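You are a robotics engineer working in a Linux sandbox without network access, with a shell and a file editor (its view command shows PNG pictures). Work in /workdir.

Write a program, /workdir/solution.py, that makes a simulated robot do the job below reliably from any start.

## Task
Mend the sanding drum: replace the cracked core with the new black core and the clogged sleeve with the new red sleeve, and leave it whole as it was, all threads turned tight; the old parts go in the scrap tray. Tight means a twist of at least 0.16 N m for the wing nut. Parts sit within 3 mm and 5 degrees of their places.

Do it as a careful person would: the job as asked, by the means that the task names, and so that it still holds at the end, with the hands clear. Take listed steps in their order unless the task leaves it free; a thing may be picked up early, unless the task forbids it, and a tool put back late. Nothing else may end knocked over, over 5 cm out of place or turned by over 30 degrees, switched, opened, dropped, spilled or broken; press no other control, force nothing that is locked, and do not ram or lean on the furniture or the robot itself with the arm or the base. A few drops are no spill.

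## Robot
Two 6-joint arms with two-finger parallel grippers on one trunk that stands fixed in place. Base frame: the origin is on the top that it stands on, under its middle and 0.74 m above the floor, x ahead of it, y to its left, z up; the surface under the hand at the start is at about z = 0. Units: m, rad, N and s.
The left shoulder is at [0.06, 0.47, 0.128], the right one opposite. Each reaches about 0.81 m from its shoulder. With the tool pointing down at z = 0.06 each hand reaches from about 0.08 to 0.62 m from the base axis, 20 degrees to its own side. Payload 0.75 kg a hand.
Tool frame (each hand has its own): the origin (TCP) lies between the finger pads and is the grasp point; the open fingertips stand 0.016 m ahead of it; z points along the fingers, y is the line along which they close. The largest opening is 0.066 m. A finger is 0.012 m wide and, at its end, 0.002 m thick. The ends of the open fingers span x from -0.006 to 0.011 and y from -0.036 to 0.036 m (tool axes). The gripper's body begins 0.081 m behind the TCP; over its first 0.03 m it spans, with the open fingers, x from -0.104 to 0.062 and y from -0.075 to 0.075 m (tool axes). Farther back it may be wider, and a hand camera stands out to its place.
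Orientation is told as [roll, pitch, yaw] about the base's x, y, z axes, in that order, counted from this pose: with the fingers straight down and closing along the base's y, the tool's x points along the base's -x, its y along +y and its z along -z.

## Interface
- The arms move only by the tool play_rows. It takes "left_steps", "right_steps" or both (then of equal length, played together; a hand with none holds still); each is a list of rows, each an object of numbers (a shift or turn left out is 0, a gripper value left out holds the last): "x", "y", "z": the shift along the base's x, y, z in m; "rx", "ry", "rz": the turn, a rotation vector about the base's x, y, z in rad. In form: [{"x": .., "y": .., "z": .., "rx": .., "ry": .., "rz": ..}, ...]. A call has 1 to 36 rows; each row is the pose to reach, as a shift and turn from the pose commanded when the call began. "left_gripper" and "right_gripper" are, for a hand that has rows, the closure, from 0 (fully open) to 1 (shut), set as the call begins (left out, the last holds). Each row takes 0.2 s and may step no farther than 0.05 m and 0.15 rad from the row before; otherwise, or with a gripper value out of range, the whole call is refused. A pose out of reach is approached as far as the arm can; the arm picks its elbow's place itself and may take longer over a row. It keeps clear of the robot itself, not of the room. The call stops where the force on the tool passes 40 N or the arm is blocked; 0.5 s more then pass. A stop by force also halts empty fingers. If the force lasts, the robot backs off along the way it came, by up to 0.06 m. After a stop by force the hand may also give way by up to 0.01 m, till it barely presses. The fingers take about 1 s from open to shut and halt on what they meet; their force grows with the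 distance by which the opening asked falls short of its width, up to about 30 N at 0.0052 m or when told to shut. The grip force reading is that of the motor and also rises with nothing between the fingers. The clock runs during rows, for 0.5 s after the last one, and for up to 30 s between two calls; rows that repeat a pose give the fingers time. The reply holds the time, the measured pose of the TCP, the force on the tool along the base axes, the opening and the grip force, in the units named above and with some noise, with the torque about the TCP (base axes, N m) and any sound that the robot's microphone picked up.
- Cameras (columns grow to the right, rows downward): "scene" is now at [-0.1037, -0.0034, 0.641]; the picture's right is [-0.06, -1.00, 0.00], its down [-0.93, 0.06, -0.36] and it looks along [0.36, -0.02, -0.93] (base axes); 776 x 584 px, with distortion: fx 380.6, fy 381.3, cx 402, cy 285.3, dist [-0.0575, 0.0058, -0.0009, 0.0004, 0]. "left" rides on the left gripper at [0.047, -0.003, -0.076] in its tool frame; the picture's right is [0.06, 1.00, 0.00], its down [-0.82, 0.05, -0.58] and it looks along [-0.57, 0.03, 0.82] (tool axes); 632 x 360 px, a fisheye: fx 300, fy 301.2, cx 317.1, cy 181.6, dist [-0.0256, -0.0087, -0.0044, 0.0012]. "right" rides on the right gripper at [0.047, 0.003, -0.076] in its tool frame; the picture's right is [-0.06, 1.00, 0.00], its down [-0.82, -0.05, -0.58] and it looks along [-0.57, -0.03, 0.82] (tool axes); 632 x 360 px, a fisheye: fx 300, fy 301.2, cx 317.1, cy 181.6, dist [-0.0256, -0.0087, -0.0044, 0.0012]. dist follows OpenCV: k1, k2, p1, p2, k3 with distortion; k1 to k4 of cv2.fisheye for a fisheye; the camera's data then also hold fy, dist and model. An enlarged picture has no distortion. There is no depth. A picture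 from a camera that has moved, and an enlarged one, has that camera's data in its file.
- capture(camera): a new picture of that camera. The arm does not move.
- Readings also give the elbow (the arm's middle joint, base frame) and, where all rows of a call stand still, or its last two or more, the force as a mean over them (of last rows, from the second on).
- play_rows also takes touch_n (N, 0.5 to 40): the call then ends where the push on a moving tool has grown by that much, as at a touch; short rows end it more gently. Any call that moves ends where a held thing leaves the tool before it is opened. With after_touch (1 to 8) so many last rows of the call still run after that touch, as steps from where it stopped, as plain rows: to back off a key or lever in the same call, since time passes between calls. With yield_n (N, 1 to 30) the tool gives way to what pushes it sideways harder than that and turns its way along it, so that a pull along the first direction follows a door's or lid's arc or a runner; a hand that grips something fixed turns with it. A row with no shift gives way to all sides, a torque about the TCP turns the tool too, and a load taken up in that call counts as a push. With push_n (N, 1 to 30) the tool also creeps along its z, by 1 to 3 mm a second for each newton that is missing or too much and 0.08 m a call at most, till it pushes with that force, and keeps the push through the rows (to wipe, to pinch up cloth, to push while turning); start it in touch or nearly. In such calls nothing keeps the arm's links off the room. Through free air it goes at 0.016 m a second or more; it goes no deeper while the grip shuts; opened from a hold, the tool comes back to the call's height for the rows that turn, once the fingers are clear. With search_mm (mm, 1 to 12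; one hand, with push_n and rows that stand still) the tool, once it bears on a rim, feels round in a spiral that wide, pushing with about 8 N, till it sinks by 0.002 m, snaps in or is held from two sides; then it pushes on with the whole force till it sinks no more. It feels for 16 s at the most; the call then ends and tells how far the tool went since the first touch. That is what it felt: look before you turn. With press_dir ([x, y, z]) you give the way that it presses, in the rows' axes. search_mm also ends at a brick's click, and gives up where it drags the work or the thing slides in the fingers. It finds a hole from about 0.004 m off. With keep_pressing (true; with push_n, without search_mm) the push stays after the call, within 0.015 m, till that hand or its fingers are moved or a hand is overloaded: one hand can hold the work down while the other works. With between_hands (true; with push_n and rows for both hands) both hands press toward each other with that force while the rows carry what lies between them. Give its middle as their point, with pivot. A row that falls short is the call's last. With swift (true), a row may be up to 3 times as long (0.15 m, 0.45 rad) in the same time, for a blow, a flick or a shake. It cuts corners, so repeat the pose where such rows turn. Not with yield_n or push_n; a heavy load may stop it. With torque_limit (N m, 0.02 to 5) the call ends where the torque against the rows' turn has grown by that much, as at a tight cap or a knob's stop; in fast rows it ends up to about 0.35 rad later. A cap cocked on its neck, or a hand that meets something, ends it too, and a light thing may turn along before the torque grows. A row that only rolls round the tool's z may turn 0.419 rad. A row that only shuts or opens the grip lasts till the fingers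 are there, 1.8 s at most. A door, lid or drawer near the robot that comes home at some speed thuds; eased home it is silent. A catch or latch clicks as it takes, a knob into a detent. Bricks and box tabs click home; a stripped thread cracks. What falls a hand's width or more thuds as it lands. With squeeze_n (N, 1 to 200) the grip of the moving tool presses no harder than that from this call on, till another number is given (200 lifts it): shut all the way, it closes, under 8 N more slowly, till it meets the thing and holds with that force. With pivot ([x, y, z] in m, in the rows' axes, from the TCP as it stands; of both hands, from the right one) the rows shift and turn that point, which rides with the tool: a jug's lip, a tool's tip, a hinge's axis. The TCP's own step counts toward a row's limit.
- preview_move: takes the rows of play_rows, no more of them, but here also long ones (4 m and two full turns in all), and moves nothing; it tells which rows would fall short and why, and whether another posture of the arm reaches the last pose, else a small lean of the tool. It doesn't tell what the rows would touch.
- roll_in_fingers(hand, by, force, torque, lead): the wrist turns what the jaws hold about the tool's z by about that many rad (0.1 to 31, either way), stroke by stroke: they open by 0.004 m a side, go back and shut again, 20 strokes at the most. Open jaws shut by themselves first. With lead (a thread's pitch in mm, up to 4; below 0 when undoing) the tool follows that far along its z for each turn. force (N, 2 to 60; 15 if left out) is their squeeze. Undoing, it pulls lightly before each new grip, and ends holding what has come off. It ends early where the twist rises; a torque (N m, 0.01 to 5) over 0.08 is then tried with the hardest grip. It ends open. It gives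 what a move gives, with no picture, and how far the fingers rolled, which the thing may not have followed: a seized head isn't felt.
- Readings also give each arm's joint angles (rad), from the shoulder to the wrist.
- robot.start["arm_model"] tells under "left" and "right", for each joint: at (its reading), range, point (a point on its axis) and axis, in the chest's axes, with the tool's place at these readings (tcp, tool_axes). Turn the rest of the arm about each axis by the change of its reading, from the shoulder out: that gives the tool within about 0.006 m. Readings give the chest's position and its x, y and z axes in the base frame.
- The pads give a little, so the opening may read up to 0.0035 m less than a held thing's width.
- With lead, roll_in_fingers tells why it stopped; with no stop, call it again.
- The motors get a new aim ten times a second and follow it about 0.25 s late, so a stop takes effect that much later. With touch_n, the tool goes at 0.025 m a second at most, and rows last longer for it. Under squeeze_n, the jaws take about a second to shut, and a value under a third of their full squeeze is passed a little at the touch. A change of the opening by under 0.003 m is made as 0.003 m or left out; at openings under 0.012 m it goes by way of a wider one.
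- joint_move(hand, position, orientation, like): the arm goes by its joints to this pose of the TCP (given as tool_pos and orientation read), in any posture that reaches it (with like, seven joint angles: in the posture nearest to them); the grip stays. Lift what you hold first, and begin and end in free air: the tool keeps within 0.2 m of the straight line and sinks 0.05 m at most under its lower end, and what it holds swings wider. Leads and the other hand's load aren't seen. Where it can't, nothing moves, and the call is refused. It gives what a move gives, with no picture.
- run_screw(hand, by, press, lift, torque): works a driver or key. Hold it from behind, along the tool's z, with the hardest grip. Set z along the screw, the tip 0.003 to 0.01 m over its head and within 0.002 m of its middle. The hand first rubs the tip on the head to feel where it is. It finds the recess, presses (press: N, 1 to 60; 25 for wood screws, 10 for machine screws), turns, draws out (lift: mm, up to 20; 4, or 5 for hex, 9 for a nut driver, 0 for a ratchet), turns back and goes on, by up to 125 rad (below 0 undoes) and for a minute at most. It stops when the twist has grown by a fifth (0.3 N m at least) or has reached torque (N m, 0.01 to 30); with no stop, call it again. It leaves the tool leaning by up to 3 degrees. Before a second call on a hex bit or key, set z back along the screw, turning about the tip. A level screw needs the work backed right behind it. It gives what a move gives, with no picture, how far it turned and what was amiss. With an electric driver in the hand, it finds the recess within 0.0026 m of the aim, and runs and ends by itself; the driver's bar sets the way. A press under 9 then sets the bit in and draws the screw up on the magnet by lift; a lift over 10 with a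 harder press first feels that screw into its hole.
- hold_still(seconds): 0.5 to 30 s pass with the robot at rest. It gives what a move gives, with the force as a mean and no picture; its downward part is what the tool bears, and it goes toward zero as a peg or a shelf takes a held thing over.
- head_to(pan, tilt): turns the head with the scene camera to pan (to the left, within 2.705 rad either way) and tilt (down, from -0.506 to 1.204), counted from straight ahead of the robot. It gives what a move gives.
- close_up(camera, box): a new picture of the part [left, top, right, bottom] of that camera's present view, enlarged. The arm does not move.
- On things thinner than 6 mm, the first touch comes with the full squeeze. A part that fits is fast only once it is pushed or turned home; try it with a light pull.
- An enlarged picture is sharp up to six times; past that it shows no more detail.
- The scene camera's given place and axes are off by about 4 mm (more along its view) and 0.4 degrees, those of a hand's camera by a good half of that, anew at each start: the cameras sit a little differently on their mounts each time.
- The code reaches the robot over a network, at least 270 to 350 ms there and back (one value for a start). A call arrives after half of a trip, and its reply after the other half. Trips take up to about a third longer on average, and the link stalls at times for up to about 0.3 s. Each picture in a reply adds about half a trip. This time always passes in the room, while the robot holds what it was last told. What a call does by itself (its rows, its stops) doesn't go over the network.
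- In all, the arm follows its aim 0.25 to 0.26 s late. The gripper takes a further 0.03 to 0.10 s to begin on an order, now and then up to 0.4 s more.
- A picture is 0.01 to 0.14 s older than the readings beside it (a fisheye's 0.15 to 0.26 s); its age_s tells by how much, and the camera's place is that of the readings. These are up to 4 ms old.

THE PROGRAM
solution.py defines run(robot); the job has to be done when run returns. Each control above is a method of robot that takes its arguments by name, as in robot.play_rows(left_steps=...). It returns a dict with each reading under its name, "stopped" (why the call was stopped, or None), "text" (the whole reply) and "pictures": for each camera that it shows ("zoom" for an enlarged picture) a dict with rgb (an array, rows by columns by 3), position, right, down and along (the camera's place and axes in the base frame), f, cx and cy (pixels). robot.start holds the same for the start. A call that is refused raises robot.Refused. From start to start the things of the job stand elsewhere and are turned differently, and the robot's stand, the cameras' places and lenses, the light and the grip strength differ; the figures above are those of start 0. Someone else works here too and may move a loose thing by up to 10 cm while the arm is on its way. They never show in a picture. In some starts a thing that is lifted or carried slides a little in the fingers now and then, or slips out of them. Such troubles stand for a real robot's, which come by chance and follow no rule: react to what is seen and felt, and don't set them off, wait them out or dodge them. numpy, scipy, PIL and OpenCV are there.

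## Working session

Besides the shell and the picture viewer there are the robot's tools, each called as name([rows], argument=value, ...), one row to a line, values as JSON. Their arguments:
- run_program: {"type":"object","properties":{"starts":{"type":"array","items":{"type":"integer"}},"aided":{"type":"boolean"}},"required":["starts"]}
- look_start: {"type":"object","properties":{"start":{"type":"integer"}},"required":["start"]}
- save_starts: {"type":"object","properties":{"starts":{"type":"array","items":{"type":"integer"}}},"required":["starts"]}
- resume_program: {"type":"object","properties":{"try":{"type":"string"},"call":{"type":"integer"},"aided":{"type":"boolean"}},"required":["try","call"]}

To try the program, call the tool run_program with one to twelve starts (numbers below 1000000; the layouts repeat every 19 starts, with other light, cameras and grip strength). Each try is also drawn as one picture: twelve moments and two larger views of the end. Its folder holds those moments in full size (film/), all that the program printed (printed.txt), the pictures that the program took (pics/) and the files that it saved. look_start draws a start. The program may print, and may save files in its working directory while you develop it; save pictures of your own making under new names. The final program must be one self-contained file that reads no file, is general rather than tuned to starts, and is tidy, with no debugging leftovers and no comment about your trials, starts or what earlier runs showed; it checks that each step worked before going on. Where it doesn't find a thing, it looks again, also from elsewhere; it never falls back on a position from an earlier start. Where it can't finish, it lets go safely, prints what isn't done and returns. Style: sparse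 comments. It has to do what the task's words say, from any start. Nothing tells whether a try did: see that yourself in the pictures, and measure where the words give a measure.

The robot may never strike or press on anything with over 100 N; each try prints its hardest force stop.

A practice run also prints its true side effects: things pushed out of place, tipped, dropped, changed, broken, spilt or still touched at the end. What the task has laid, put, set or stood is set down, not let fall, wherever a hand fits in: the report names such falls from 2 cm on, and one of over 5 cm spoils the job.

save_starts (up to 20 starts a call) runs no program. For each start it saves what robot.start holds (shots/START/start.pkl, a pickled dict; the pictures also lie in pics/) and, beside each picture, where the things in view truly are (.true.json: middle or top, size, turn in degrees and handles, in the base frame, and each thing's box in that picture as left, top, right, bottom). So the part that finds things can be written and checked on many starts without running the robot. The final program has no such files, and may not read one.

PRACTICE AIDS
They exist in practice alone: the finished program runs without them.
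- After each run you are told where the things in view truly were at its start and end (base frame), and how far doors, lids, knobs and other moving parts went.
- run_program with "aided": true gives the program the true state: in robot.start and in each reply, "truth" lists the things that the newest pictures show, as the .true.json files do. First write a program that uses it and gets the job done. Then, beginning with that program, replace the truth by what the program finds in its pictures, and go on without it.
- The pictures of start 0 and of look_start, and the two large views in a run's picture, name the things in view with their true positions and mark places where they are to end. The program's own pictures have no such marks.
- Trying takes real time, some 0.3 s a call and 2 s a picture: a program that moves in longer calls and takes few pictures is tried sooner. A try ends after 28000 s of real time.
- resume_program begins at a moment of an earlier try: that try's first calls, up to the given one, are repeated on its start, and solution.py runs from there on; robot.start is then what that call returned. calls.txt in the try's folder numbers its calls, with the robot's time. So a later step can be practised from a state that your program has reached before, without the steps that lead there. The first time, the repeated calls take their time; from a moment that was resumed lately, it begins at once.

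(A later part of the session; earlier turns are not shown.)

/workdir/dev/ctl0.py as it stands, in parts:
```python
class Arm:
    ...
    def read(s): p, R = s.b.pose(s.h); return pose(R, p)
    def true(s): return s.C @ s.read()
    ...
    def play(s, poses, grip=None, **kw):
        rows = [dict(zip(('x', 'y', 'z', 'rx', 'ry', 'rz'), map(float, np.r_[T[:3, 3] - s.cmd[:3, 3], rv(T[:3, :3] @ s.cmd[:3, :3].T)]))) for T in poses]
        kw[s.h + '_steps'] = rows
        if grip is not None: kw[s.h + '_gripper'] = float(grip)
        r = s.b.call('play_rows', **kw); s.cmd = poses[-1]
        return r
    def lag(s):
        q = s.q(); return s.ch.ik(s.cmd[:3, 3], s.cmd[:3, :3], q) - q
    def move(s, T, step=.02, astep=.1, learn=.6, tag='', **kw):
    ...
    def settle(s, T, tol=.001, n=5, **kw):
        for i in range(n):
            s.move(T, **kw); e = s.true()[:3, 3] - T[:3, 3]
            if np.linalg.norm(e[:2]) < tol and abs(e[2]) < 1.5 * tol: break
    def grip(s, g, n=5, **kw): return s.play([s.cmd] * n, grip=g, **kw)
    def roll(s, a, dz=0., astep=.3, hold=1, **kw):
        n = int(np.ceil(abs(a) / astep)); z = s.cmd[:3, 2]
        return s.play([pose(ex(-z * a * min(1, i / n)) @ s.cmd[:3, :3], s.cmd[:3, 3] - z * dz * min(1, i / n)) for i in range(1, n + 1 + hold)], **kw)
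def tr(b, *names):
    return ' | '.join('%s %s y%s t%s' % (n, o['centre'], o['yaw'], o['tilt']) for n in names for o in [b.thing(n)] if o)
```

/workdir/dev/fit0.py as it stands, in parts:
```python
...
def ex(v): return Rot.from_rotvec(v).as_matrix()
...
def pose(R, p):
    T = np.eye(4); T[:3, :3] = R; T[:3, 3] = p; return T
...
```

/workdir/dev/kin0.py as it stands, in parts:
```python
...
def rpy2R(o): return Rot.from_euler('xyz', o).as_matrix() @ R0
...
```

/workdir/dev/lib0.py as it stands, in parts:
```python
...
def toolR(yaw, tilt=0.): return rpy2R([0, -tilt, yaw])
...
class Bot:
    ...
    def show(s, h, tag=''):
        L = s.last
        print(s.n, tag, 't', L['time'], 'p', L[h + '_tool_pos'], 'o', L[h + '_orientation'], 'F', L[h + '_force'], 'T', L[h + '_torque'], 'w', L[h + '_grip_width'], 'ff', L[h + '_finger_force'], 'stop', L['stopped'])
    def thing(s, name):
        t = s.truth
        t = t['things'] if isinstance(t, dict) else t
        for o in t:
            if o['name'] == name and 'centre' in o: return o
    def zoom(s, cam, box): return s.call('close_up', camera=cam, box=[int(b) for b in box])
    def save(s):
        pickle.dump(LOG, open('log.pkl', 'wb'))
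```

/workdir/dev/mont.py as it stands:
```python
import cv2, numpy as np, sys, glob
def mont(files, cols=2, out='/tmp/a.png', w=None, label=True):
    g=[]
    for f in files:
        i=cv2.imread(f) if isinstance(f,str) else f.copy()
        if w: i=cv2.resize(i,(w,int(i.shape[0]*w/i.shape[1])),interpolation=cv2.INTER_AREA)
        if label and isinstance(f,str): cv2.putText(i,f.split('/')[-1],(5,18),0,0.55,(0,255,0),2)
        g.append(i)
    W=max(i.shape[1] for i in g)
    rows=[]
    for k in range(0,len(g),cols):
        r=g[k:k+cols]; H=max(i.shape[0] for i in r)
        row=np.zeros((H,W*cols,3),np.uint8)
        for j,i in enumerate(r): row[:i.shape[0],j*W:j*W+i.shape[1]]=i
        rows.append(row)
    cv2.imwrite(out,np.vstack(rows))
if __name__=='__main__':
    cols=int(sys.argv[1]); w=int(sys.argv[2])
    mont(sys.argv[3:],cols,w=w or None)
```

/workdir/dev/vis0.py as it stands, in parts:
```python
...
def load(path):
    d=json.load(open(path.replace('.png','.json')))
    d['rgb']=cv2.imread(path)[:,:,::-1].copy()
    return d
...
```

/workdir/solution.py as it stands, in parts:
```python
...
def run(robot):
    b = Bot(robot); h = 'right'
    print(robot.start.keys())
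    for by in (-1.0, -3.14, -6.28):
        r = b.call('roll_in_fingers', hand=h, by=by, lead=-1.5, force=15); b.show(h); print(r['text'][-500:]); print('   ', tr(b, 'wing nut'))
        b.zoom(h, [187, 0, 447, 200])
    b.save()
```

View /workdir/start0/pics/000_scene.png

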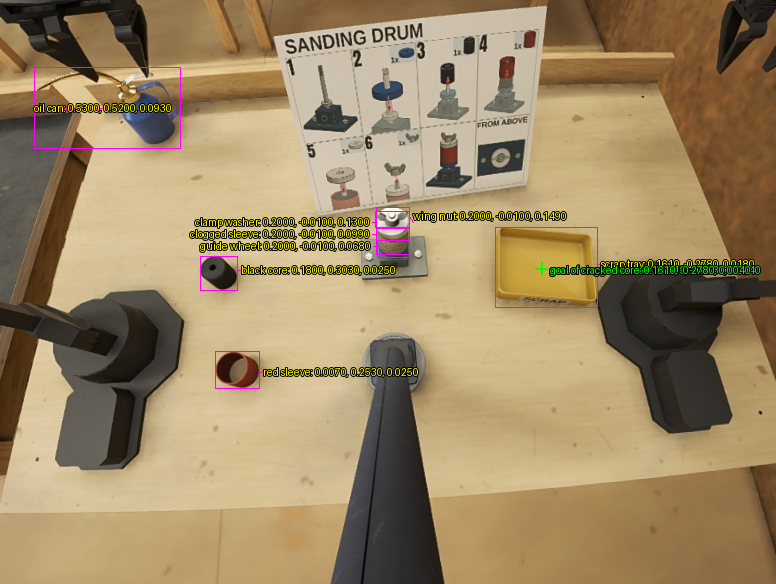

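```bash
cd /workdir/dev; cat > e5.py <<'EOF'
def run(robot):
    b = Bot(robot); h = 'right'; a = Arm(b, h)
    print(robot.start['truth'])
    c = np.array([.2, -.01, 0])
    E = ex(np.radians([-1.9, .05, 3.6])); p = np.array([.1957, -.0044, .1645]); a.C = pose(E, np.array([.2, -.01, .1602]) - E @ p)
    def at(z, yaw=0): return pose(toolR(yaw), c + [0, 0, z])
    a.move(at(.26), step=.03); a.settle(at(.19)); a.settle(at(.160))
    z = .160
    for k in range(26):
        a.grip(1, 4, squeeze_n=20); b.show(h, 'grip')
        a.roll(np.pi, .00075, astep=.4); b.show(h, 'turn'); print('   ', k, tr(b, 'wing nut'))
        if k >= 3:
            T0 = a.cmd.copy(); z0 = a.read()[2, 3]
            T = a.true(); T[2, 3] += .006; a.move(T, learn=0, tag='pull')
            print('   rose', a.read()[2, 3] - z0, tr(b, 'wing nut'))
            if a.read()[2, 3] - z0 > .004: break
            a.play([T0, T0])
        a.grip(0, 2); a.roll(-np.pi, astep=.4); z += .00075
        y = np.radians((b.thing('wing nut')['yaw'] + 180) % 180 - 90)
        a.settle(at(z, y), n=3)
    b.zoom(h, [187, 0, 447, 200]); b.zoom('scene', [360, 170, 430, 250])
    T = a.true(); T[2, 3] += .03; a.move(T, learn=0, tag='lift'); print(tr(b, 'wing nut'))
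    b.zoom(h, [187, 0, 447, 200]); b.zoom('scene', [360, 150, 430, 250])
    print(repr(a.cmd), a.mid)
    b.save()
EOF
cat lib0.py kin0.py fit0.py ctl0.py e5.py > ../solution.py
```

```text
(no output)
```

run_program(starts=[0], aided=true)

```text
start 0: the program ran to its end; ended at 100 s after 57 calls; force stops 0; side effects: none; picture: runs/008_start0/film.png
truly, at the start (base frame, m): guide wheel middle [0.2, -0.01, 0.068], turned -90.0 degrees; black core middle [0.18, 0.303, 0.025], turned 166.0 degrees; red sleeve middle [0.007, 0.253, 0.025], turned -158.0 degrees; clamp washer middle [0.2, -0.01, 0.13], turned -90.0 degrees; wing nut middle [0.2, -0.01, 0.149], turned -90.0 degrees; cracked core middle [0.2, -0.01, 0.099], turned -90.0 degrees; clogged sleeve middle [0.2, -0.01, 0.099], turned -90.0 degrees; scrap tray top [0.161, -0.278, 0.004], turned -99.0 degrees; oil can middle [0.53, 0.52, 0.093], turned -60.0 degrees; scrap tray middle [0.161, -0.278, 0.018], turned -99.0 degrees
truly, at the end (base frame, m): guide wheel middle [0.2, -0.01, 0.068], turned -90.0 degrees; black core middle [0.18, 0.303, 0.025], turned 166.0 degrees; red sleeve middle [0.007, 0.253, 0.025], turned -158.0 degrees; clamp washer middle [0.2, -0.01, 0.13], turned -90.0 degrees; wing nut middle [0.2, -0.01, 0.154], turned 76.0 degrees; cracked core middle [0.2, -0.01, 0.099], turned -90.0 degrees; clogged sleeve middle [0.2, -0.01, 0.099], turned -90.0 degrees; scrap tray top [0.161, -0.278, 0.004], turned -99.0 degrees; leaflet middle [0.416, -0.065, 0.133], turned -84.0 degrees; scrap tray middle [0.161, -0.278, 0.018], turned -99.0 degrees; oil can middle [0.53, 0.52, 0.093], turned -60.0 degrees
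, -5.6, -18.6] 
   rose 0.0039000000000000146 wing nut [0.2, -0.01, 0.152] y78.0 t0
39 right  err [ 1.  -0.9 -0.1] [-0.  0. -0.] dir [ 1  1 -1 -1  1  0] lag [-3 -7 -3 12 -6 -7] q [1.28 0.43 1.17 0.01 1.51 1.54] F [-2.7, -10.7, -1.6] 
40 right  err [-1.  -0.2 -0. ] [-0.2 -0.  -0. ] dir [ 1  1 -1  0  0  1] lag [ -6  -8  -1  17 -11  -9] q [1.28 0.43 1.17 0.01 1.51 1.54] F [-1.6, -10.4, -2.2] 
41 right  err [-0.3  0.8 -0.3] [ 0.2  0.3 -0.1] dir [-1  0  0  1 -1 -1] lag [ -8 -22   2  13  -8 -15] q [1.28 0.43 1.17 0.01 1.51 1.54] F [2.1, 9.1, 2.9] 
42 grip t 78.4 p [0.1955, -0.0042, 0.1678] o [0.033, 0.01, -0.25] F [0.1, -0.7, 0.4] T [0.34, 0.01, 0.02] w 0.0476 ff 17.7 stop None
43 turn t 81.0 p [0.1962, -0.0045, 0.1687] o [-0.038, -0.035, 2.885] F [-1.9, -6.7, -10.3] T [0.26, -0.1, -0.03] w 0.0476 ff 17.3 stop None
    5 wing nut [0.2, -0.01, 0.153] y-102.0 t0
44 right pull err [-0.2 -0.1 -3.7] [0.3 1.3 0.3] dir [ 0 -1 -1  0  1  0] lag [  3 -36 -12 -12   5   4] q [ 1.27  0.42  1.16  0.04  1.52 -1.61] F [-1.4, -1.1, -16.5] 
   rose 0.0023000000000000242 wing nut [0.2, -0.01, 0.153] y-102.0 t0
48 right  err [ 0.9 -1.4 -0.3] [-0.4  0.1  0.4] dir [ 1  1 -1 -1  1  1] lag [ -2  -9  -1   9 -11   1] q [1.28 0.43 1.17 0.01 1.51 1.56] F [-2.3, -9.8, -2.4] 
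49 right  err [0.2 0.2 0.7] [ 0.1 -0.2 -0.1] dir [ 1 -1  0  0 -1  1] lag [ -3 -34   3  14 -12  -5] q [1.28 0.43 1.17 0.01 1.51 1.56] F [3.2, 10.3, -0.1] 
50 grip t 92.9 p [0.1951, -0.0043, 0.1702] o [0.04, 0.005, -0.272] F [4.3, 11.0, 1.4] T [-0.37, 0.09, 0.01] w 0.0476 ff 17.5 stop None
51 turn t 95.5 p [0.1964, -0.0048, 0.1712] o [-0.045, -0.03, 2.855] F [1.0, -0.9, -11.7] T [0.06, 0.03, -0.07] w 0.0476 ff 17.4 stop None
    6 wing nut [0.2, -0.01, 0.154] y77.0 t0
52 right pull err [-0.2 -0.  -2. ] [ 0.2  1.  -0.1] dir [ 0 -1 -1  0  1  0] lag [  2 -35  -7  -5  -3  -1] q [ 1.27  0.42  1.16  0.03  1.52 -1.58] F [-1.6, -3.5, -17.3] 
   rose 0.0040000000000000036 wing nut [0.2, -0.01, 0.154] y77.0 t0
55 right lift err [ 0.3  0.8 -0.9] [ 0.5  1.1 -0.1] dir [ 0  1 -1  0  1  1] lag [ 4 -8 -3 -9 -2  1] q [ 1.27  0.42  1.07  0.05  1.62 -1.58] F [2.8, 6.4, 3.5] stopped in row 3 (right hand): the held thing left the tool; the commanded pose is now the measured one
wing nut [0.2, -0.01, 0.154] y76.0 t0
array([[ 0.9574, -0.286 , -0.0386,  0.1966],
       [-0.2827, -0.9563,  0.0746, -0.0049],
       [-0.0583, -0.0605, -0.9965,  0.2093],
       [ 0.    ,  0.    ,  0.    ,  1.    ]]) [-0.0052 -0.021   0.0022  0.0119 -0.0099 -0.0071]
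```

```bash
cd /workdir; head -c 3500 runs/008_start0/printed.txt; echo; grep -E "rose|wing" runs/008_start0/printed.txt | cut -c1-150 | tail -20; ls runs/008_start0/pics; python3 dev/mont.py 2 600 runs/008_start0/pics/*.png
```

```text
[{'name': 'guide wheel', 'centre': [0.2, -0.01, 0.068], 'size': [0.053, 0.053, 0.012], 'yaw': -90.0, 'tilt': 0, 'foot_top_z': [0.062, 0.074]}, {'name': 'black core', 'centre': [0.18, 0.303, 0.025], 'size': [0.046, 0.046, 0.05], 'yaw': 166.0, 'tilt': 0, 'foot_top_z': [0.0, 0.05]}, {'name': 'red sleeve', 'centre': [0.007, 0.253, 0.025], 'size': [0.052, 0.052, 0.049], 'yaw': -158.0, 'tilt': 0, 'foot_top_z': [0.0, 0.049]}, {'name': 'clamp washer', 'centre': [0.2, -0.01, 0.13], 'size': [0.051, 0.051, 0.012], 'yaw': -90.0, 'tilt': 0, 'foot_top_z': [0.124, 0.136]}, {'name': 'wing nut', 'centre': [0.2, -0.01, 0.149], 'size': [0.048, 0.023, 0.024], 'yaw': -90.0, 'tilt': 0, 'foot_top_z': [0.136, 0.161]}, {'name': 'cracked core', 'centre': [0.2, -0.01, 0.099], 'size': [0.046, 0.046, 0.05], 'yaw': -90.0, 'tilt': 0, 'foot_top_z': [0.074, 0.124]}, {'name': 'clogged sleeve', 'centre': [0.2, -0.01, 0.099], 'size': [0.052, 0.052, 0.049], 'yaw': -90.0, 'tilt': 0, 'foot_top_z': [0.074, 0.123]}, {'name': 'scrap tray', 'top': [0.161, -0.278, 0.004], 'size': [0.16, 0.12], 'yaw': -99.0}, {'name': 'oil can', 'centre': [0.53, 0.52, 0.093], 'size': [0.186, 0.078, 0.186], 'yaw': -60.0, 'tilt': 0, 'foot_top_z': [0.0, 0.186], 'handles': [[0.575, 0.441, 0.06]]}, {'name': 'scrap tray', 'centre': [0.161, -0.278, 0.018], 'size': [0.17, 0.13, 0.035], 'yaw': -99.0, 'tilt': 0, 'foot_top_z': [0.0, 0.035]}]
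1 right  err [-0.7 -1.1 -2.8] [-1.  -0.5  0.1] dir [ 1  1 -1 -1  1  1] lag [-4 -6 -5 10 -6  3] q [1.28 0.48 0.76 0.01 1.87 1.35] F [-4.4, -13.4, -7.1] 
2 right  err [ 1.  -0.   0.2] [-0.  -0.4 -0.3] dir [-1 -1  1  1 -1  0] lag [ -6 -31   2  17  -6  -6] q [1.28 0.43 1.09 0.01 1.6  1.35] F [4.0, 14.6, 4.0] 
3 right  err [-0.1 -0.6  2. ] [ 0.  -0.1 -0.2] dir [ 0  1  1  1 -1 -1] lag [ -5   0   3  17 -10  -8] q [1.28 0.43 1.18 0.01 1.5  1.35] F [0.3, 1.1, 3.3] 
4 right  err [-0.2  0.7 -0.7] [ 0.1 -0.  -0. ] dir [ 0  1  0  1 -1 -1] lag [-5 -3 -1 16 -5 -7] q [1.28 0.43 1.18 0.01 1.5  1.35] F [0.3, 2.2, 2.8] 
5 grip t 11.1 p [0.1949, -0.0044, 0.1622] o [0.031, 0.004, -0.063] F [-0.9, -2.1, 2.8] T [-0.05, -0.08, 0.01] w 0.0474 ff 17.2 stop None
6 turn t 13.8 p [0.1961, -0.0043, 0.1602] o [-0.028, -0.028, 3.065] F [-2.2, -9.1, -6.0] T [0.09, -0.03, -0.06] w 0.0456 ff 17.5 stop None
    0 wing nut [0.2, -0.01, 0.149] y81.0 t0
9 right  err [-0.7 -0.6 -2.7] [-0.5  0.2 -0.1] dir [ 0 -1 -1 -1  1  1] lag [ -5 -34  -6   9  -5  -3] q [1.28 0.43 1.18 0.01 1.5  1.5 ] F [1.5, 5.0, -2.7] 
10 right  err [-0.2  0.1  0.1] [-0.  -0.1 -0. ] dir [ 0 -1 -1  0 -1 -1] lag [ -6 -32  -5  15  -7 -10] q [1.28 0.43 1.18 0.01 1.5  1.5 ] F [2.3, 4.9, -1.7] 
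11 grip t 23.0 p [0.1954, -0.0047, 0.1656] o [0.032, 0.003, -0.22] F [-0.6, -4.8, -5.8] T [0.33, -0.09, 0.03] w 0.0476 ff 16.8 stop None
12 turn t 25.6 p [0.1961, -0.0048, 0.1666] o [-0.04, -0.03, 2.916] F [-0.6, -4.9, -9.1] T [0.17, -0.15, -0.05] w 0.0476 ff 16.9 stop None
    1 wing nut [0.2, -0.01, 0.15] y-99.0 t0
15 right  err [0.8 0.7 0.2] [ 0.1 -0.3 -0.2] dir [ 0  1  1 -1 -1  1] lag [-5 -7  4 15 -6 -9] q [1.28 0.43 1.18 0.01 1.5  1.5 ] F [-1.7, -5.4, -0.8] 
16 right  err [-1.   0.   0.1] [-0.2  0.2  0.1] dir [-1 -1  1  1  1 -1] lag [ -8 -36   8  17 -10 -12] q [1.28 0.43 1.18 0.01 1.5  1.5 ] F [1.9, 6.8, -1.7] 
17 grip t 34.7 p [0.1938, -0.004, 0.1666] o [0.03, 0.012, -0.217] F [1.4, 7.1, -0.8] T [-0.24, 0.08, -0.02] w 0.0476 ff 17.4 stop None
18 turn t 37.3 p [0.1977, -0.005, 0.1672] o [-0.043, -0.03, 2.91] F [0.1, -0.4, -8.8] T [0.17, -0.12, -0.07]
[{'name': 'guide wheel', 'centre': [0.2, -0.01, 0.068], 'size': [0.053, 0.053, 0.012], 'yaw': -90.0, 'tilt': 0, 'foot_top_z': [0.062, 0.074]}, {'name'
    0 wing nut [0.2, -0.01, 0.149] y81.0 t0
    1 wing nut [0.2, -0.01, 0.15] y-99.0 t0
    2 wing nut [0.2, -0.01, 0.151] y79.0 t0
    3 wing nut [0.2, -0.01, 0.151] y-101.0 t0
   rose 0.0006000000000000172 wing nut [0.2, -0.01, 0.151] y-101.0 t0
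    4 wing nut [0.2, -0.01, 0.152] y78.0 t0
   rose 0.0039000000000000146 wing nut [0.2, -0.01, 0.152] y78.0 t0
    5 wing nut [0.2, -0.01, 0.153] y-102.0 t0
   rose 0.0023000000000000242 wing nut [0.2, -0.01, 0.153] y-102.0 t0
    6 wing nut [0.2, -0.01, 0.154] y77.0 t0
   rose 0.0040000000000000036 wing nut [0.2, -0.01, 0.154] y77.0 t0
wing nut [0.2, -0.01, 0.154] y76.0 t0
000_left.json
000_left.png
000_right.json
000_right.png
000_scene.json
000_scene.png
068_zoom.json
068_zoom.png
069_zoom.json
069_zoom.png
072_zoom.json
072_zoom.png
073_zoom.json
073_zoom.png
```

View /tmp/a.png

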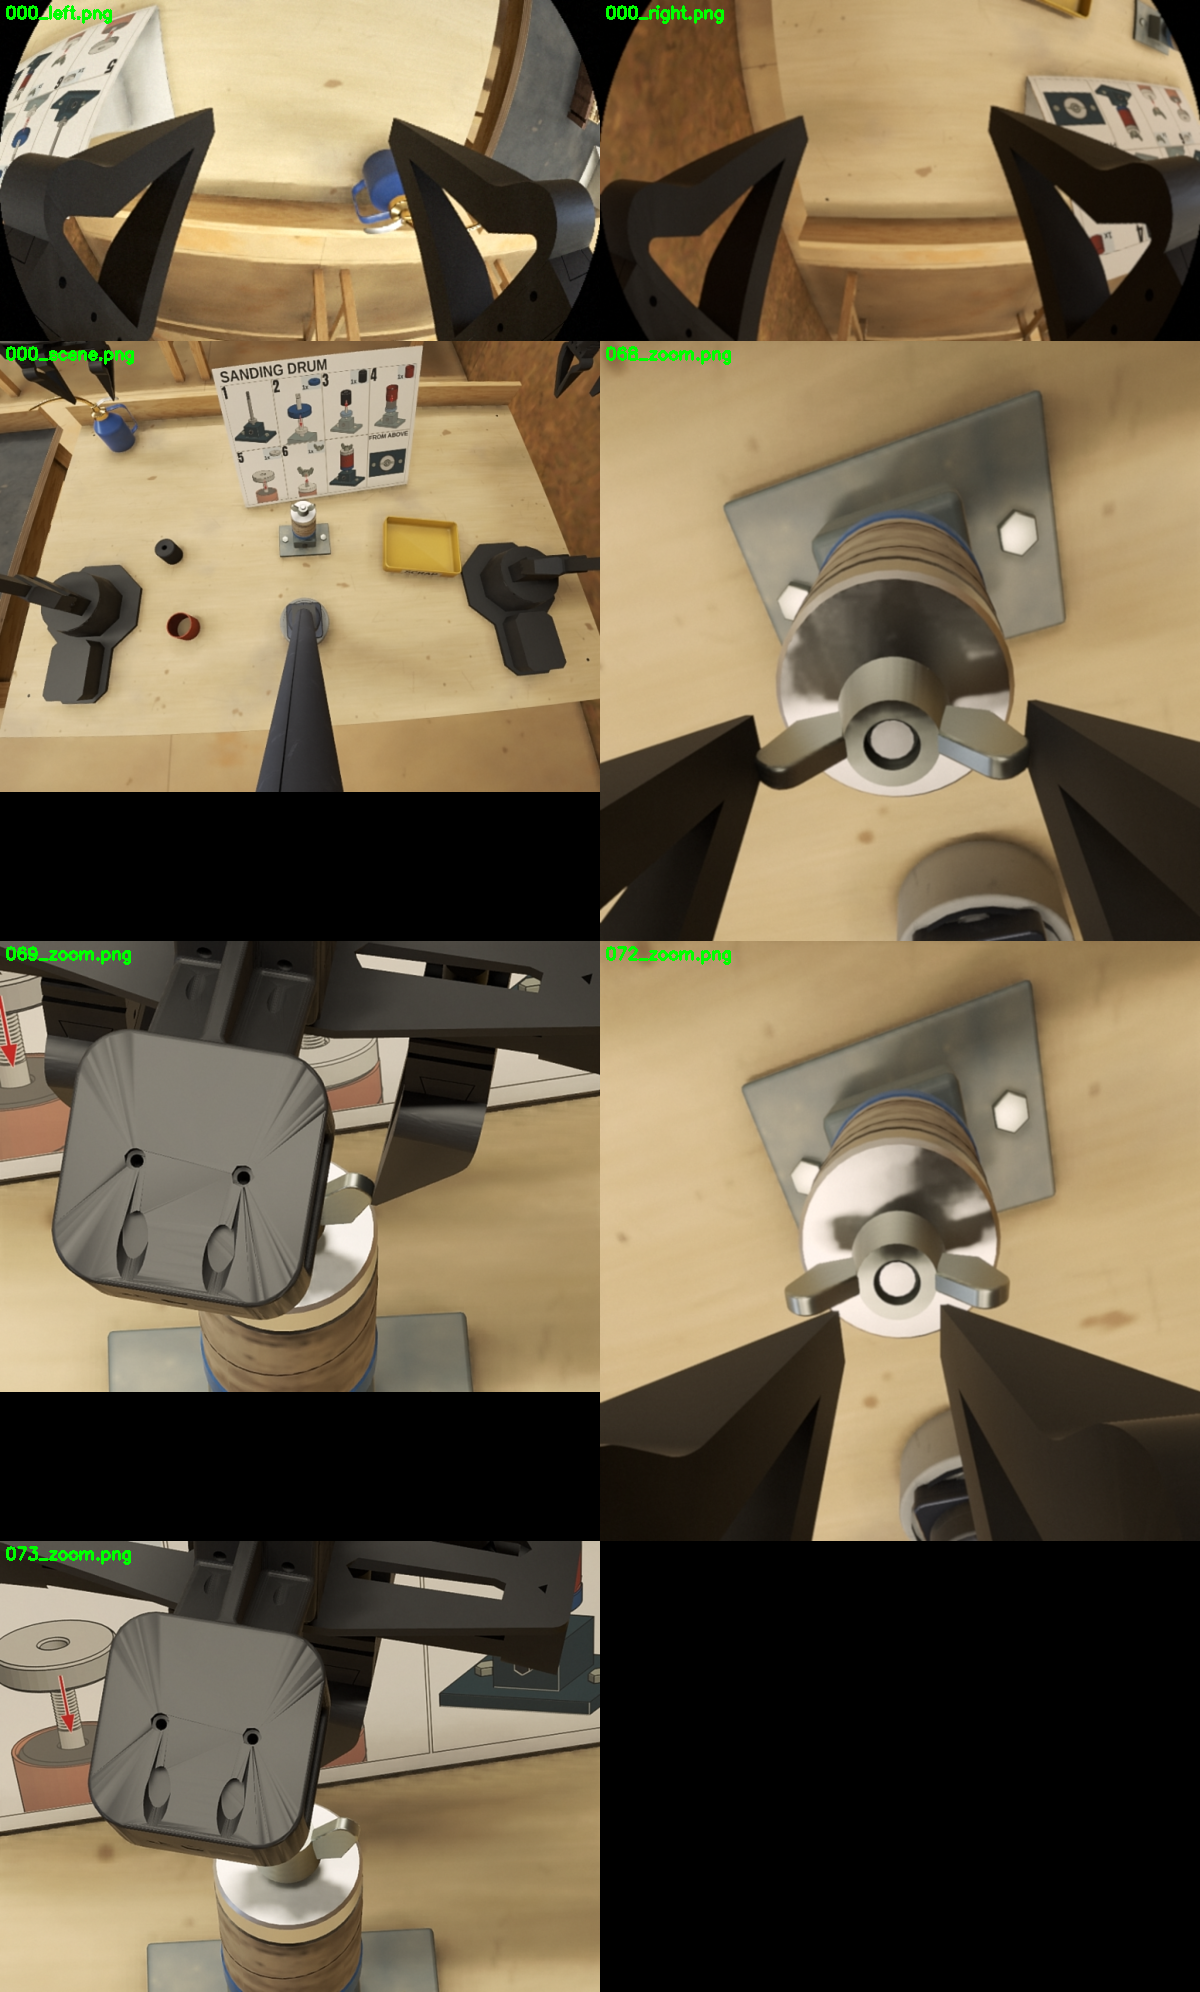

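```bash
cd /workdir/dev; cat >> lib0.py <<'EOF'
def oldcmd(tr_, n, h, T0):
    T = T0.copy()
    for k, name, kw, r in pickle.load(open('/workdir/runs/%s/log.pkl' % tr_, 'rb')):
        if k > n: break
        if h + '_steps' in kw:
            w = kw[h + '_steps'][-1]; T[:3, 3] += [w['x'], w['y'], w['z']]; T[:3, :3] = ex([w['rx'], w['ry'], w['rz']]) @ T[:3, :3]
            if r['stopped']: T[:3, 3] = r[h + '_tool_pos']; T[:3, :3] = rpy2R(r[h + '_orientation'])
    return T
EOF
cat > e6.py <<'EOF'
def run(robot):
    b = Bot(robot); h = 'right'; a = Arm(b, h)
    a.cmd = oldcmd('008_start0', 51, h, pose(rpy2R([-0.002, 0.012, -0.003]), [0.3005, -0.4702, 0.3252]))
    a.mid = np.array([-0.0052, -0.021, 0.0022, 0.0119, -0.0099, -0.0071]); print(a.lag())
    c = np.array([.2, -.01, 0])
    E = ex(np.radians([-1.9, .05, 3.6])); p = np.array([.1957, -.0044, .1645]); a.C = pose(E, np.array([.2, -.01, .1602]) - E @ p)
    def at(z, yaw=0): return pose(toolR(yaw), c + [0, 0, z])
    def spin(ang, d, n, grip, **kw):
        z = a.cmd[:3, 2]
        P = [a.cmd] + [pose(ex(-z * ang * i / n) @ a.cmd[:3, :3], a.cmd[:3, 3] + np.array(d) * i / n) for i in range(1, n + 1)]
        t = time.time(); r = a.play(P, grip=grip, **kw); b.show(h, '%.1fs' % (time.time() - t)); return r
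    z = .1635
    a.grip(0, 2); a.roll(-np.pi, astep=.4); a.settle(at(z - .002, -.23)); a.settle(at(z, -.23))
    for k in range(7, 28):
        r = spin(np.pi, [0, 0, .00075], 8, 1, squeeze_n=20); z += .00075
        print('   ', k, tr(b, 'wing nut'), r['text'][r['text'].find('sound'):][:80] if 'sound' in r['text'] else '', a.true()[:3, 3], z)
        if k in (14, 18, 22, 25): b.zoom(h, [227, 20, 407, 200])
        try: spin(-np.pi, [0, 0, 0], 4, 0.1, swift=True)
        except robot.Refused as e:
            print(e); spin(-np.pi, [0, 0, 0], 8, 0.1)
        print('   ', k, tr(b, 'wing nut'))
        if b.thing('wing nut')['tilt'] > 3: break
    b.zoom(h, [187, 0, 447, 200])
    print(repr(a.cmd), a.mid)
    b.save()
EOF
cat lib0.py kin0.py fit0.py ctl0.py e6.py > ../solution.py
```

```text
(no output)
```

resume_program(try="runs/008_start0", call=51, aided=true)

```text
start 0: the program ran to its end; ended at 254 s after 73 calls; force stops 0; side effects: none; picture: runs/009_start0/film.png
truly, at the start (base frame, m): guide wheel middle [0.2, -0.01, 0.068], turned -90.0 degrees; black core middle [0.18, 0.303, 0.025], turned 166.0 degrees; red sleeve middle [0.007, 0.253, 0.025], turned -158.0 degrees; clamp washer middle [0.2, -0.01, 0.13], turned -90.0 degrees; wing nut middle [0.2, -0.01, 0.149], turned -90.0 degrees; cracked core middle [0.2, -0.01, 0.099], turned -90.0 degrees; clogged sleeve middle [0.2, -0.01, 0.099], turned -90.0 degrees; scrap tray top [0.161, -0.278, 0.004], turned -99.0 degrees; oil can middle [0.53, 0.52, 0.093], turned -60.0 degrees; scrap tray middle [0.161, -0.278, 0.018], turned -99.0 degrees
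truly, at the end (base frame, m): guide wheel middle [0.2, -0.01, 0.068], turned -90.0 degrees; black core middle [0.18, 0.303, 0.025], turned 166.0 degrees; red sleeve middle [0.007, 0.253, 0.025], turned -158.0 degrees; clamp washer middle [0.2, -0.01, 0.13], turned -90.0 degrees; wing nut middle [0.2, -0.01, 0.157], turned 86.0 degrees; cracked core middle [0.2, -0.01, 0.099], turned -90.0 degrees; clogged sleeve middle [0.2, -0.01, 0.099], turned -90.0 degrees; scrap tray top [0.161, -0.278, 0.004], turned -99.0 degrees; leaflet middle [0.416, -0.065, 0.133], turned -84.0 degrees; scrap tray middle [0.161, -0.278, 0.018], turned -99.0 degrees; oil can middle [0.53, 0.52, 0.093], turned -60.0 degrees
9, -0.0039, 0.1823] o [0.009, -0.052, 1.366] F [3.2, 11.9, 2.9] T [-0.06, 0.09, 0.0] w 0.0 ff 0.1 stop None
    23 wing nut [0.2, -0.01, 0.158] y147.0 t0  [ 0.2101 -0.0083  0.178 ] 0.17625000000000002
row 2 steps farther than a row can; nothing moved
42 3.0s t 219.2 p [0.2098, -0.0077, 0.1907] o [-0.031, 0.021, -1.765] F [-1.1, -2.0, -0.2] T [-0.07, -0.07, 0.02] w 0.0594 ff 0.1 stop None
    23 wing nut [0.2, -0.01, 0.157] y108.0 t0
43 3.9s t 223.8 p [0.2107, -0.006, 0.1807] o [0.002, -0.046, 1.362] F [4.0, 13.6, 2.1] T [-0.16, -0.01, 0.01] w 0.0 ff 0.2 stop None
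    24 wing nut [0.2, -0.01, 0.157] y108.0 t0  [ 0.2151 -0.0101  0.1764] 0.17700000000000002
row 2 steps farther than a row can; nothing moved
44 2.9s t 227.7 p [0.2097, -0.0073, 0.1904] o [-0.033, 0.021, -1.763] F [0.8, 5.3, 3.2] T [-0.21, 0.02, -0.01] w 0.0594 ff 0.0 stop None
    24 wing nut [0.2, -0.01, 0.157] y86.0 t0
45 4.1s t 232.3 p [0.2102, -0.0058, 0.1822] o [0.005, -0.045, 1.367] F [5.0, 14.7, 2.6] T [-0.19, 0.01, -0.01] w 0.0 ff 10.0 stop None
    25 wing nut [0.2, -0.01, 0.157] y86.0 t0  [ 0.2146 -0.0099  0.1779] 0.17775000000000002
row 2 steps farther than a row can; nothing moved
47 3.1s t 236.7 p [0.2103, -0.0072, 0.192] o [-0.033, 0.025, -1.768] F [1.3, 3.9, 2.3] T [-0.22, 0.03, 0.01] w 0.0596 ff 0.0 stop None
    25 wing nut [0.2, -0.01, 0.157] y86.0 t0
48 4.8s t 241.3 p [0.2102, -0.0056, 0.1821] o [0.002, -0.045, 1.363] F [4.4, 14.8, 2.4] T [-0.17, 0.01, 0.02] w 0.0 ff 6.6 stop None
    26 wing nut [0.2, -0.01, 0.157] y86.0 t0  [ 0.2145 -0.0097  0.1778] 0.17850000000000002
row 2 steps farther than a row can; nothing moved
49 2.8s t 245.1 p [0.2098, -0.0071, 0.1927] o [-0.033, 0.023, -1.765] F [-1.1, -0.4, 0.9] T [-0.08, 0.06, 0.05] w 0.0596 ff 0.0 stop None
    26 wing nut [0.2, -0.01, 0.157] y86.0 t0
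50 3.7s t 249.8 p [0.2102, -0.0054, 0.1827] o [0.004, -0.047, 1.365] F [4.7, 13.9, 3.4] T [-0.17, -0.03, -0.02] w 0.0 ff 7.9 stop None
    27 wing nut [0.2, -0.01, 0.157] y86.0 t0  [ 0.2145 -0.0095  0.1784] 0.17925000000000002
row 2 steps farther than a row can; nothing moved
51 3.0s t 253.7 p [0.2102, -0.0067, 0.1943] o [-0.033, 0.024, -1.761] F [1.1, 2.0, 2.4] T [-0.19, -0.04, 0.01] w 0.0592 ff 0.0 stop None
    27 wing nut [0.2, -0.01, 0.157] y86.0 t0
array([[-0.9582,  0.2862, -0.005 ,  0.1957],
       [ 0.2853,  0.9563,  0.0644, -0.0029],
       [ 0.0232,  0.0602, -0.9979,  0.1931],
       [ 0.    ,  0.    ,  0.    ,  1.    ]]) [-0.0056 -0.0167 -0.0004  0.0133 -0.0119 -0.0089]
```

```bash
cd /workdir; ls runs; cut -c1-200 runs/009*/printed.txt
```

```text
002_start0
003_start0
004_start0
005_start0
006_start0
007_start0
008_start0
009_start0
[ 0.0074 -0.0245 -0.0095 -0.0101  0.001  -0.0052]
3 right  err [-0.7 -0.4  2.1] [ 0.3 -0.  -0.1] dir [-1  1  1  1  0  1] lag [-8 -1  2 14 -8 -7] q [1.28 0.43 1.18 0.01 1.5  1.58] F [-0.5, 1.4, 3.4] 
4 right  err [ 0.1 -0.4 -0.4] [-0.1 -0.1  0. ] dir [ 0  1 -1 -1  1 -1] lag [ -6  -3  -5  11  -6 -12] q [1.28 0.43 1.18 0.01 1.5  1.58] F [-2.1, -8.2, -1.4] 
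5 right  err [-0.6 -0.5  0. ] [-0.2  0.   0.1] dir [ 0  0 -1  1  1  0] lag [ -7 -18  -3  17 -12  -8] q [1.28 0.43 1.17 0.01 1.51 1.58] F [-1.4, -5.5, -3.3] 
6 3.9s t 106.6 p [0.1963, -0.0047, 0.1689] o [-0.033, -0.035, 2.839] F [-3.1, -8.4, -2.9] T [0.33, -0.18, -0.06] w 0.0476 ff 16.9 stop None
    7 wing nut [0.2, -0.01, 0.154] y-104.0 t0  [ 0.2006 -0.0101  0.1646] 0.16425
row 2 steps farther than a row can; nothing moved
7 2.7s t 109.8 p [0.1958, -0.0045, 0.1682] o [0.031, 0.011, -0.285] F [-0.6, -6.6, -3.8] T [0.15, -0.12, 0.03] w 0.0596 ff 0.1 stop None
    7 wing nut [0.2, -0.01, 0.154] y-104.0 t0
8 4.0s t 113.1 p [0.1956, -0.0044, 0.1694] o [-0.033, -0.035, 2.838] F [-3.4, -10.0, -2.7] T [0.31, 0.06, -0.02] w 0.0476 ff 17.1 stop None
    8 wing nut [0.2, -0.01, 0.155] y76.0 t0  [ 0.1999 -0.0098  0.1651] 0.165
row 2 steps farther than a row can; nothing moved
9 2.7s t 116.2 p [0.1953, -0.0046, 0.1703] o [0.031, 0.01, -0.285] F [-0.5, -5.4, -3.1] T [0.07, -0.04, 0.01] w 0.0596 ff 0.1 stop None
    8 wing nut [0.2, -0.01, 0.155] y76.0 t0
10 3.8s t 119.5 p [0.196, -0.0045, 0.1709] o [-0.038, -0.033, 2.834] F [-1.3, -6.3, 0.0] T [-0.1, 0.08, -0.02] w 0.0476 ff 17.4 stop None
    9 wing nut [0.2, -0.01, 0.156] y-106.0 t0  [ 0.2003 -0.0099  0.1666] 0.16575
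row 2 steps farther than a row can; nothing moved
11 2.8s t 122.8 p [0.1955, -0.005, 0.1726] o [0.035, 0.009, -0.287] F [0.2, -2.5, -0.8] T [-0.06, 0.07, 0.03] w 0.0596 ff 0.1 stop None
    9 wing nut [0.2, -0.01, 0.156] y-106.0 t0
12 4.0s t 126.3 p [0.1965, -0.0048, 0.1728] o [-0.036, -0.031, 2.836] F [-1.5, -8.9, 0.0] T [-0.03, -0.03, -0.02] w 0.0476 ff 17.5 stop None
    10 wing nut [0.2, -0.01, 0.157] y73.0 t0  [ 0.2008 -0.0101  0.1685] 0.1665
row 2 steps farther than a row can; nothing moved
13 2.6s t 129.5 p [0.1961, -0.005, 0.1711] o [0.035, 0.012, -0.29] F [-2.3, -5.1, -3.4] T [0.17, 0.03, 0.0] w 0.0596 ff 0.0 stop None
    10 wing nut [0.2, -0.01, 0.157] y73.0 t0
14 3.6s t 132.5 p [0.1956, -0.0047, 0.1724] o [-0.037, -0.031, 2.836] F [-2.1, -7.1, -9.4] T [0.15, -0.07, -0.05] w 0.0476 ff 17.1 stop None
    11 wing nut [0.2, -0.01, 0.157] y-107.0 t0  [ 0.1999 -0.01    0.1681] 0.16725
row 2 steps farther than a row can; nothing moved
15 2.6s t 135.7 p [0.1958, -0.0054, 0.1725] o [0.033, 0.011, -0.286] F [-1.9, -7.6, -2.8] T [0.18, 0.01, 0.0] w 0.0596 ff 0.2 stop None
    11 wing nut [0.2, -0.01, 0.157] y-107.0 t0
16 4.6s t 138.7 p [0.1962, -0.005, 0.1765] o [-0.038, -0.033, 2.844] F [-2.9, -9.9, -4.4] T [0.14, -0.07, 0.0] w 0.0476 ff 16.5 stop None
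    12 wing nut [0.2, -0.01, 0.16] y72.0 t1  [ 0.2005 -0.0102  0.1722] 0.168
row 2 steps farther than a row can; nothing moved
17 2.5s t 141.9 p [0.1959, -0.0053, 0.1755] o [0.036, 0.009, -0.29] F [-3.6, -7.6, -4.3] T [0.21, 0.02, 0.01] w 0.0596 ff 0.0 stop None
    12 wing nut [0.2, -0.01, 0.158] y73.0 t0
18 3.5s t 144.9 p [0.1969, -0.0054, 0.177] o [-0.042, -0.035, 2.841] F [0.1, -4.5, 0.0] T [-0.07, 0.06, -0.02] w 0.0476 ff 17.3 stop None
    13 wing nut [0.2, -0.01, 0.159] y-108.0 t1  [ 0.2013 -0.0105  0.1727] 0.16875
row 2 steps farther than a row can; nothing moved
19 2.7s t 148.1 p [0.1957, -0.005, 0.1769] o [0.042, 0.011, -0.289] F [-2.6, -8.4, -4.3] T [0.18, 0.03, 0.01] w 0.0596 ff 0.1 stop None
    13 wing nut [0.2, -0.01, 0.158] y-107.0 t0
20 4.0s t 151.4 p [0.1954, -0.0048, 0.1797] o [-0.04, -0.037, 2.843] F [-1.4, -3.2, -0.6] T [-0.07, 0.1, 0.0] w 0.0476 ff 17.5 stop None
    14 wing nut [0.2, -0.01, 0.159] y72.0 t1  [ 0.1997 -0.0099  0.1754] 0.1695
row 2 steps farther than a row can; nothing moved
22 2.8s t 155.2 p [0.1953, -0.0049, 0.1788] o [0.039, 0.008, -0.286] F [-2.4, -10.4, -3.8] T [0.21, 0.0, 0.0] w 0.0596 ff 0.2 stop None
    14 wing nut [0.2, -0.01, 0.158] y72.0 t0
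23 4.9s t 158.5 p [0.1958, -0.0052, 0.18] o [-0.042, -0.033, 2.845] F [-1.7, -8.4, 0.0] T [0.12, -0.14, 0.02] w 0.0476 ff 17.8 stop None
    15 wing nut [0.2, -0.01, 0.158] y-108.0 t1  [ 0.2001 -0.0103  0.1757] 0.17025
row 2 steps farther than a row can; nothing moved
24 2.7s t 161.7 p [0.1959, -0.0047, 0.1795] o [0.044, 0.009, -0.288] F [-2.8, -8.9, -3.6] T [0.2, 0.03, 0.02] w 0.0596 ff 0.0 stop None
    15 wing nut [0.2, -0.01, 0.158] y-108.0 t0
25 4.0s t 165.0 p [0.1955, -0.0049, 0.1808] o [-0.04, -0.033, 2.847] F [-2.6, -10.8, -1.4] T [0.18, -0.06, -0.01] w 0.0476 ff 17.7 stop None
    16 wing nut [0.2, -0.01, 0.159] y72.0 t1  [ 0.1998 -0.01    0.1765] 0.171
row 2 steps farther than a row can; nothing moved
26 2.8s t 168.1 p [0.195, -0.0041, 0.1797] o [0.044, 0.011, -0.288] F [-1.7, -3.1, -0.8] T [-0.18, 0.08, -0.02] w 0.0596 ff 0.2 stop None
    16 wing nut [0.2, -0.01, 0.158] y73.0 t0
27 4.0s t 171.5 p [0.1964, -0.005, 0.1824] o [-0.04, -0.035, 2.841] F [-2.3, -9.8, -3.1] T [0.15, 0.04, -0.04] w 0.0476 ff 17.8 stop None
    17 wing nut [0.199, -0.01, 0.16] y-109.0 t2  [ 0.2007 -0.01    0.1781] 0.17175
row 2 steps farther than a row can; nothing moved
28 2.6s t 174.7 p [0.1963, -0.0048, 0.1793] o [0.039, 0.01, -0.286] F [-1.9, -8.1, -4.0] T [0.18, 0.01, 0.03] w 0.0596 ff 0.1 stop None
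    17 wing nut [0.2, -0.01, 0.158] y-109.0 t0
29 4.8s t 177.9 p [0.1949, -0.0047, 0.1823] o [-0.042, -0.033, 2.847] F [-1.4, -4.3, 0.2] T [-0.18, 0.0, 0.02] w 0.0476 ff 17.5 stop None
    18 wing nut [0.2, -0.01, 0.16] y71.0 t1  [ 0.1992 -0.0098  0.178 ] 0.17250000000000001
row 2 steps farther than a row can; nothing moved
31 2.7s t 181.6 p [0.1948, -0.0039, 0.1813] o [0.044, 0.012, -0.283] F [0.3, -2.8, -0.2] T [-0.08, 0.0, 0.0] w 0.0596 ff 0.0 stop None
    18 wing nut [0.2, -0.01, 0.158] y71.0 t0
32 4.0s t 184.8 p [0.1962, -0.0048, 0.183] o [-0.04, -0.033, 2.845] F [-1.4, -6.6, -0.1] T [-0.11, -0.04, -0.01] w 0.0476 ff 17.2 stop None
    19 wing nut [0.2, -0.01, 0.159] y-110.0 t2  [ 0.2005 -0.0098  0.1787] 0.17325000000000002
row 2 steps farther than a row can; nothing moved
33 3.0s t 188.1 p [0.196, -0.0043, 0.1817] o [0.039, 0.009, -0.286] F [-2.1, -9.1, -4.3] T [0.23, 0.01, -0.01] w 0.0596 ff 0.0 stop None
    19 wing nut [0.2, -0.01, 0.158] y-109.0 t0
34 3.8s t 191.1 p [0.1963, -0.005, 0.1835] o [-0.038, -0.033, 2.843] F [-2.3, -8.2, 1.0] T [-0.05, -0.1, -0.02] w 0.0476 ff 17.7 stop None
    20 wing nut [0.2, -0.01, 0.159] y70.0 t1  [ 0.2006 -0.0099  0.1792] 0.17400000000000002
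row 2 steps farther than a row can; nothing moved
35 2.4s t 194.3 p [0.1961, -0.0045, 0.1829] o [0.037, 0.01, -0.285] F [-2.9, -9.8, -4.4] T [0.19, 0.02, -0.01] w 0.0596 ff 0.0 stop None
    20 wing nut [0.2, -0.01, 0.158] y70.0 t0
36 3.8s t 198.1 p [0.2117, -0.008, 0.187] o [0.003, -0.064, 1.365] F [-1.3, -3.3, -1.8] T [0.16, -0.14, -0.01] w 0.0 ff 8.8 stop stopped in row 6 (right hand): the held thing left the tool; the comman
    21 wing nut [0.2, -0.01, 0.158] y159.0 t0  [ 0.2162 -0.0118  0.1828] 0.17475000000000002
row 2 steps farther than a row can; nothing moved
37 3.0s t 201.9 p [0.2094, -0.0079, 0.189] o [-0.035, 0.021, -1.765] F [-2.9, -8.1, -2.4] T [0.03, -0.04, -0.01] w 0.0596 ff 0.0 stop None
    21 wing nut [0.2, -0.01, 0.158] y159.0 t0
38 4.0s t 206.6 p [0.2055, -0.0041, 0.1815] o [0.01, -0.054, 1.37] F [0.3, 7.7, 1.6] T [0.1, -0.02, 0.02] w 0.0 ff 9.1 stop None
    22 wing nut [0.2, -0.01, 0.158] y146.0 t0  [ 0.2098 -0.0085  0.1772] 0.17550000000000002
row 2 steps farther than a row can; nothing moved
40 3.7s t 210.9 p [0.2095, -0.0079, 0.1901] o [-0.031, 0.021, -1.763] F [0.6, 1.4, 2.3] T [-0.18, -0.05, 0.0] w 0.0592 ff 0.0 stop None
    22 wing nut [0.2, -0.01, 0.158] y147.0 t0
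41 5.3s t 215.3 p [0.2059, -0.0039, 0.1823] o [0.009, -0.052, 1.366] F [3.2, 11.9, 2.9] T [-0.06, 0.09, 0.0] w 0.0 ff 0.1 stop None
    23 wing nut [0.2, -0.01, 0.158] y147.0 t0  [ 0.2101 -0.0083  0.178 ] 0.17625000000000002
row 2 steps farther than a row can; nothing moved
42 3.0s t 219.2 p [0.2098, -0.0077, 0.1907] o [-0.031, 0.021, -1.765] F [-1.1, -2.0, -0.2] T [-0.07, -0.07, 0.02] w 0.0594 ff 0.1 stop None
    23 wing nut [0.2, -0.01, 0.157] y108.0 t0
43 3.9s t 223.8 p [0.2107, -0.006, 0.1807] o [0.002, -0.046, 1.362] F [4.0, 13.6, 2.1] T [-0.16, -0.01, 0.01] w 0.0 ff 0.2 stop None
    24 wing nut [0.2, -0.01, 0.157] y108.0 t0  [ 0.2151 -0.0101  0.1764] 0.17700000000000002
row 2 steps farther than a row can; nothing moved
44 2.9s t 227.7 p [0.2097, -0.0073, 0.1904] o [-0.033, 0.021, -1.763] F [0.8, 5.3, 3.2] T [-0.21, 0.02, -0.01] w 0.0594 ff 0.0 stop None
    24 wing nut [0.2, -0.01, 0.157] y86.0 t0
45 4.1s t 232.3 p [0.2102, -0.0058, 0.1822] o [0.005, -0.045, 1.367] F [5.0, 14.7, 2.6] T [-0.19, 0.01, -0.01] w 0.0 ff 10.0 stop None
    25 wing nut [0.2, -0.01, 0.157] y86.0 t0  [ 0.2146 -0.0099  0.1779] 0.17775000000000002
row 2 steps farther than a row can; nothing moved
47 3.1s t 236.7 p [0.2103, -0.0072, 0.192] o [-0.033, 0.025, -1.768] F [1.3, 3.9, 2.3] T [-0.22, 0.03, 0.01] w 0.0596 ff 0.0 stop None
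    25 wing nut [0.2, -0.01, 0.157] y86.0 t0
48 4.8s t 241.3 p [0.2102, -0.0056, 0.1821] o [0.002, -0.045, 1.363] F [4.4, 14.8, 2.4] T [-0.17, 0.01, 0.02] w 0.0 ff 6.6 stop None
    26 wing nut [0.2, -0.01, 0.157] y86.0 t0  [ 0.2145 -0.0097  0.1778] 0.17850000000000002
row 2 steps farther than a row can; nothing moved
49 2.8s t 245.1 p [0.2098, -0.0071, 0.1927] o [-0.033, 0.023, -1.765] F [-1.1, -0.4, 0.9] T [-0.08, 0.06, 0.05] w 0.0596 ff 0.0 stop None
    26 wing nut [0.2, -0.01, 0.157] y86.0 t0
50 3.7s t 249.8 p [0.2102, -0.0054, 0.1827] o [0.004, -0.047, 1.365] F [4.7, 13.9, 3.4] T [-0.17, -0.03, -0.02] w 0.0 ff 7.9 stop None
    27 wing nut [0.2, -0.01, 0.157] y86.0 t0  [ 0.2145 -0.0095  0.1784] 0.17925000000000002
row 2 steps farther than a row can; nothing moved
51 3.0s t 253.7 p [0.2102, -0.0067, 0.1943] o [-0.033, 0.024, -1.761] F [1.1, 2.0, 2.4] T [-0.19, -0.04, 0.01] w 0.0592 ff 0.0 stop None
    27 wing nut [0.2, -0.01, 0.157] y86.0 t0
array([[-0.9582,  0.2862, -0.005 ,  0.1957],
       [ 0.2853,  0.9563,  0.0644, -0.0029],
       [ 0.0232,  0.0602, -0.9979,  0.1931],
       [ 0.    ,  0.    ,  0.    ,  1.    ]]) [-0.0056 -0.0167 -0.0004  0.0133 -0.0119 -0.0089]
```

```bash
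cd /workdir; sed -n '50,70p' runs/009_start0/calls.txt; python3 - <<'EOF'
import pickle
L=pickle.load(open('/workdir/runs/009_start0/log.pkl','rb'))
print(L[15][0], L[15][3]['time']); print(L[15][3]['text'][:900])
EOF
```

```text
50 92.9 s play_rows
51 95.5 s play_rows
52 97.0 s play_rows
53 99.7 s play_rows
54 100.9 s play_rows
55 102.2 s play_rows
56 103.4 s play_rows
57 106.6 s play_rows
58 109.8 s play_rows
59 113.1 s play_rows
60 116.2 s play_rows
61 119.5 s play_rows
62 122.8 s play_rows
63 126.3 s play_rows
64 129.5 s play_rows
65 132.5 s play_rows
66 135.7 s play_rows
67 138.7 s play_rows
68 141.9 s play_rows
69 144.9 s play_rows
70 148.1 s play_rows
16 138.7
time: 138.7
left_tool_pos: [0.3499, 0.3316, 0.3108]
left_orientation: [0.003, 0.009, -0.002]
left_force: [0.1, 0.0, 0.3]
left_torque: [-0.02, 0.01, 0.01]
left_grip_width: 0.066
left_finger_force: 0.1
left_joint angles: [0.445, -0.086, 0.0, 1.391, 0.0, 1.847, 0.443]
left_elbow: [0.09, 0.4561, 0.4319]
right_tool_pos: [0.1962, -0.005, 0.1765]
right_orientation: [-0.038, -0.033, 2.844]
right_force: [-2.9, -9.9, -4.4]
right_torque: [0.14, -0.07, 0.0]
right_grip_width: 0.0476
right_finger_force: 16.5
right_joint angles: [1.272, 0.421, 0.0, 1.155, 0.031, 1.527, -1.573]
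right_elbow: [0.112, -0.3012, 0.3781]
right joints allow a turn about the tool's z of: [4.538, -1.396]
chest position: [0.0001, -0.0001, 0.1281]
chest axes: [[1.0, 0.0, 0.0], [0.0, 1.0, 0.0], [0.0, 0.0, 1.0]]
head pan, tilt: [-0.061, 1.201]
```

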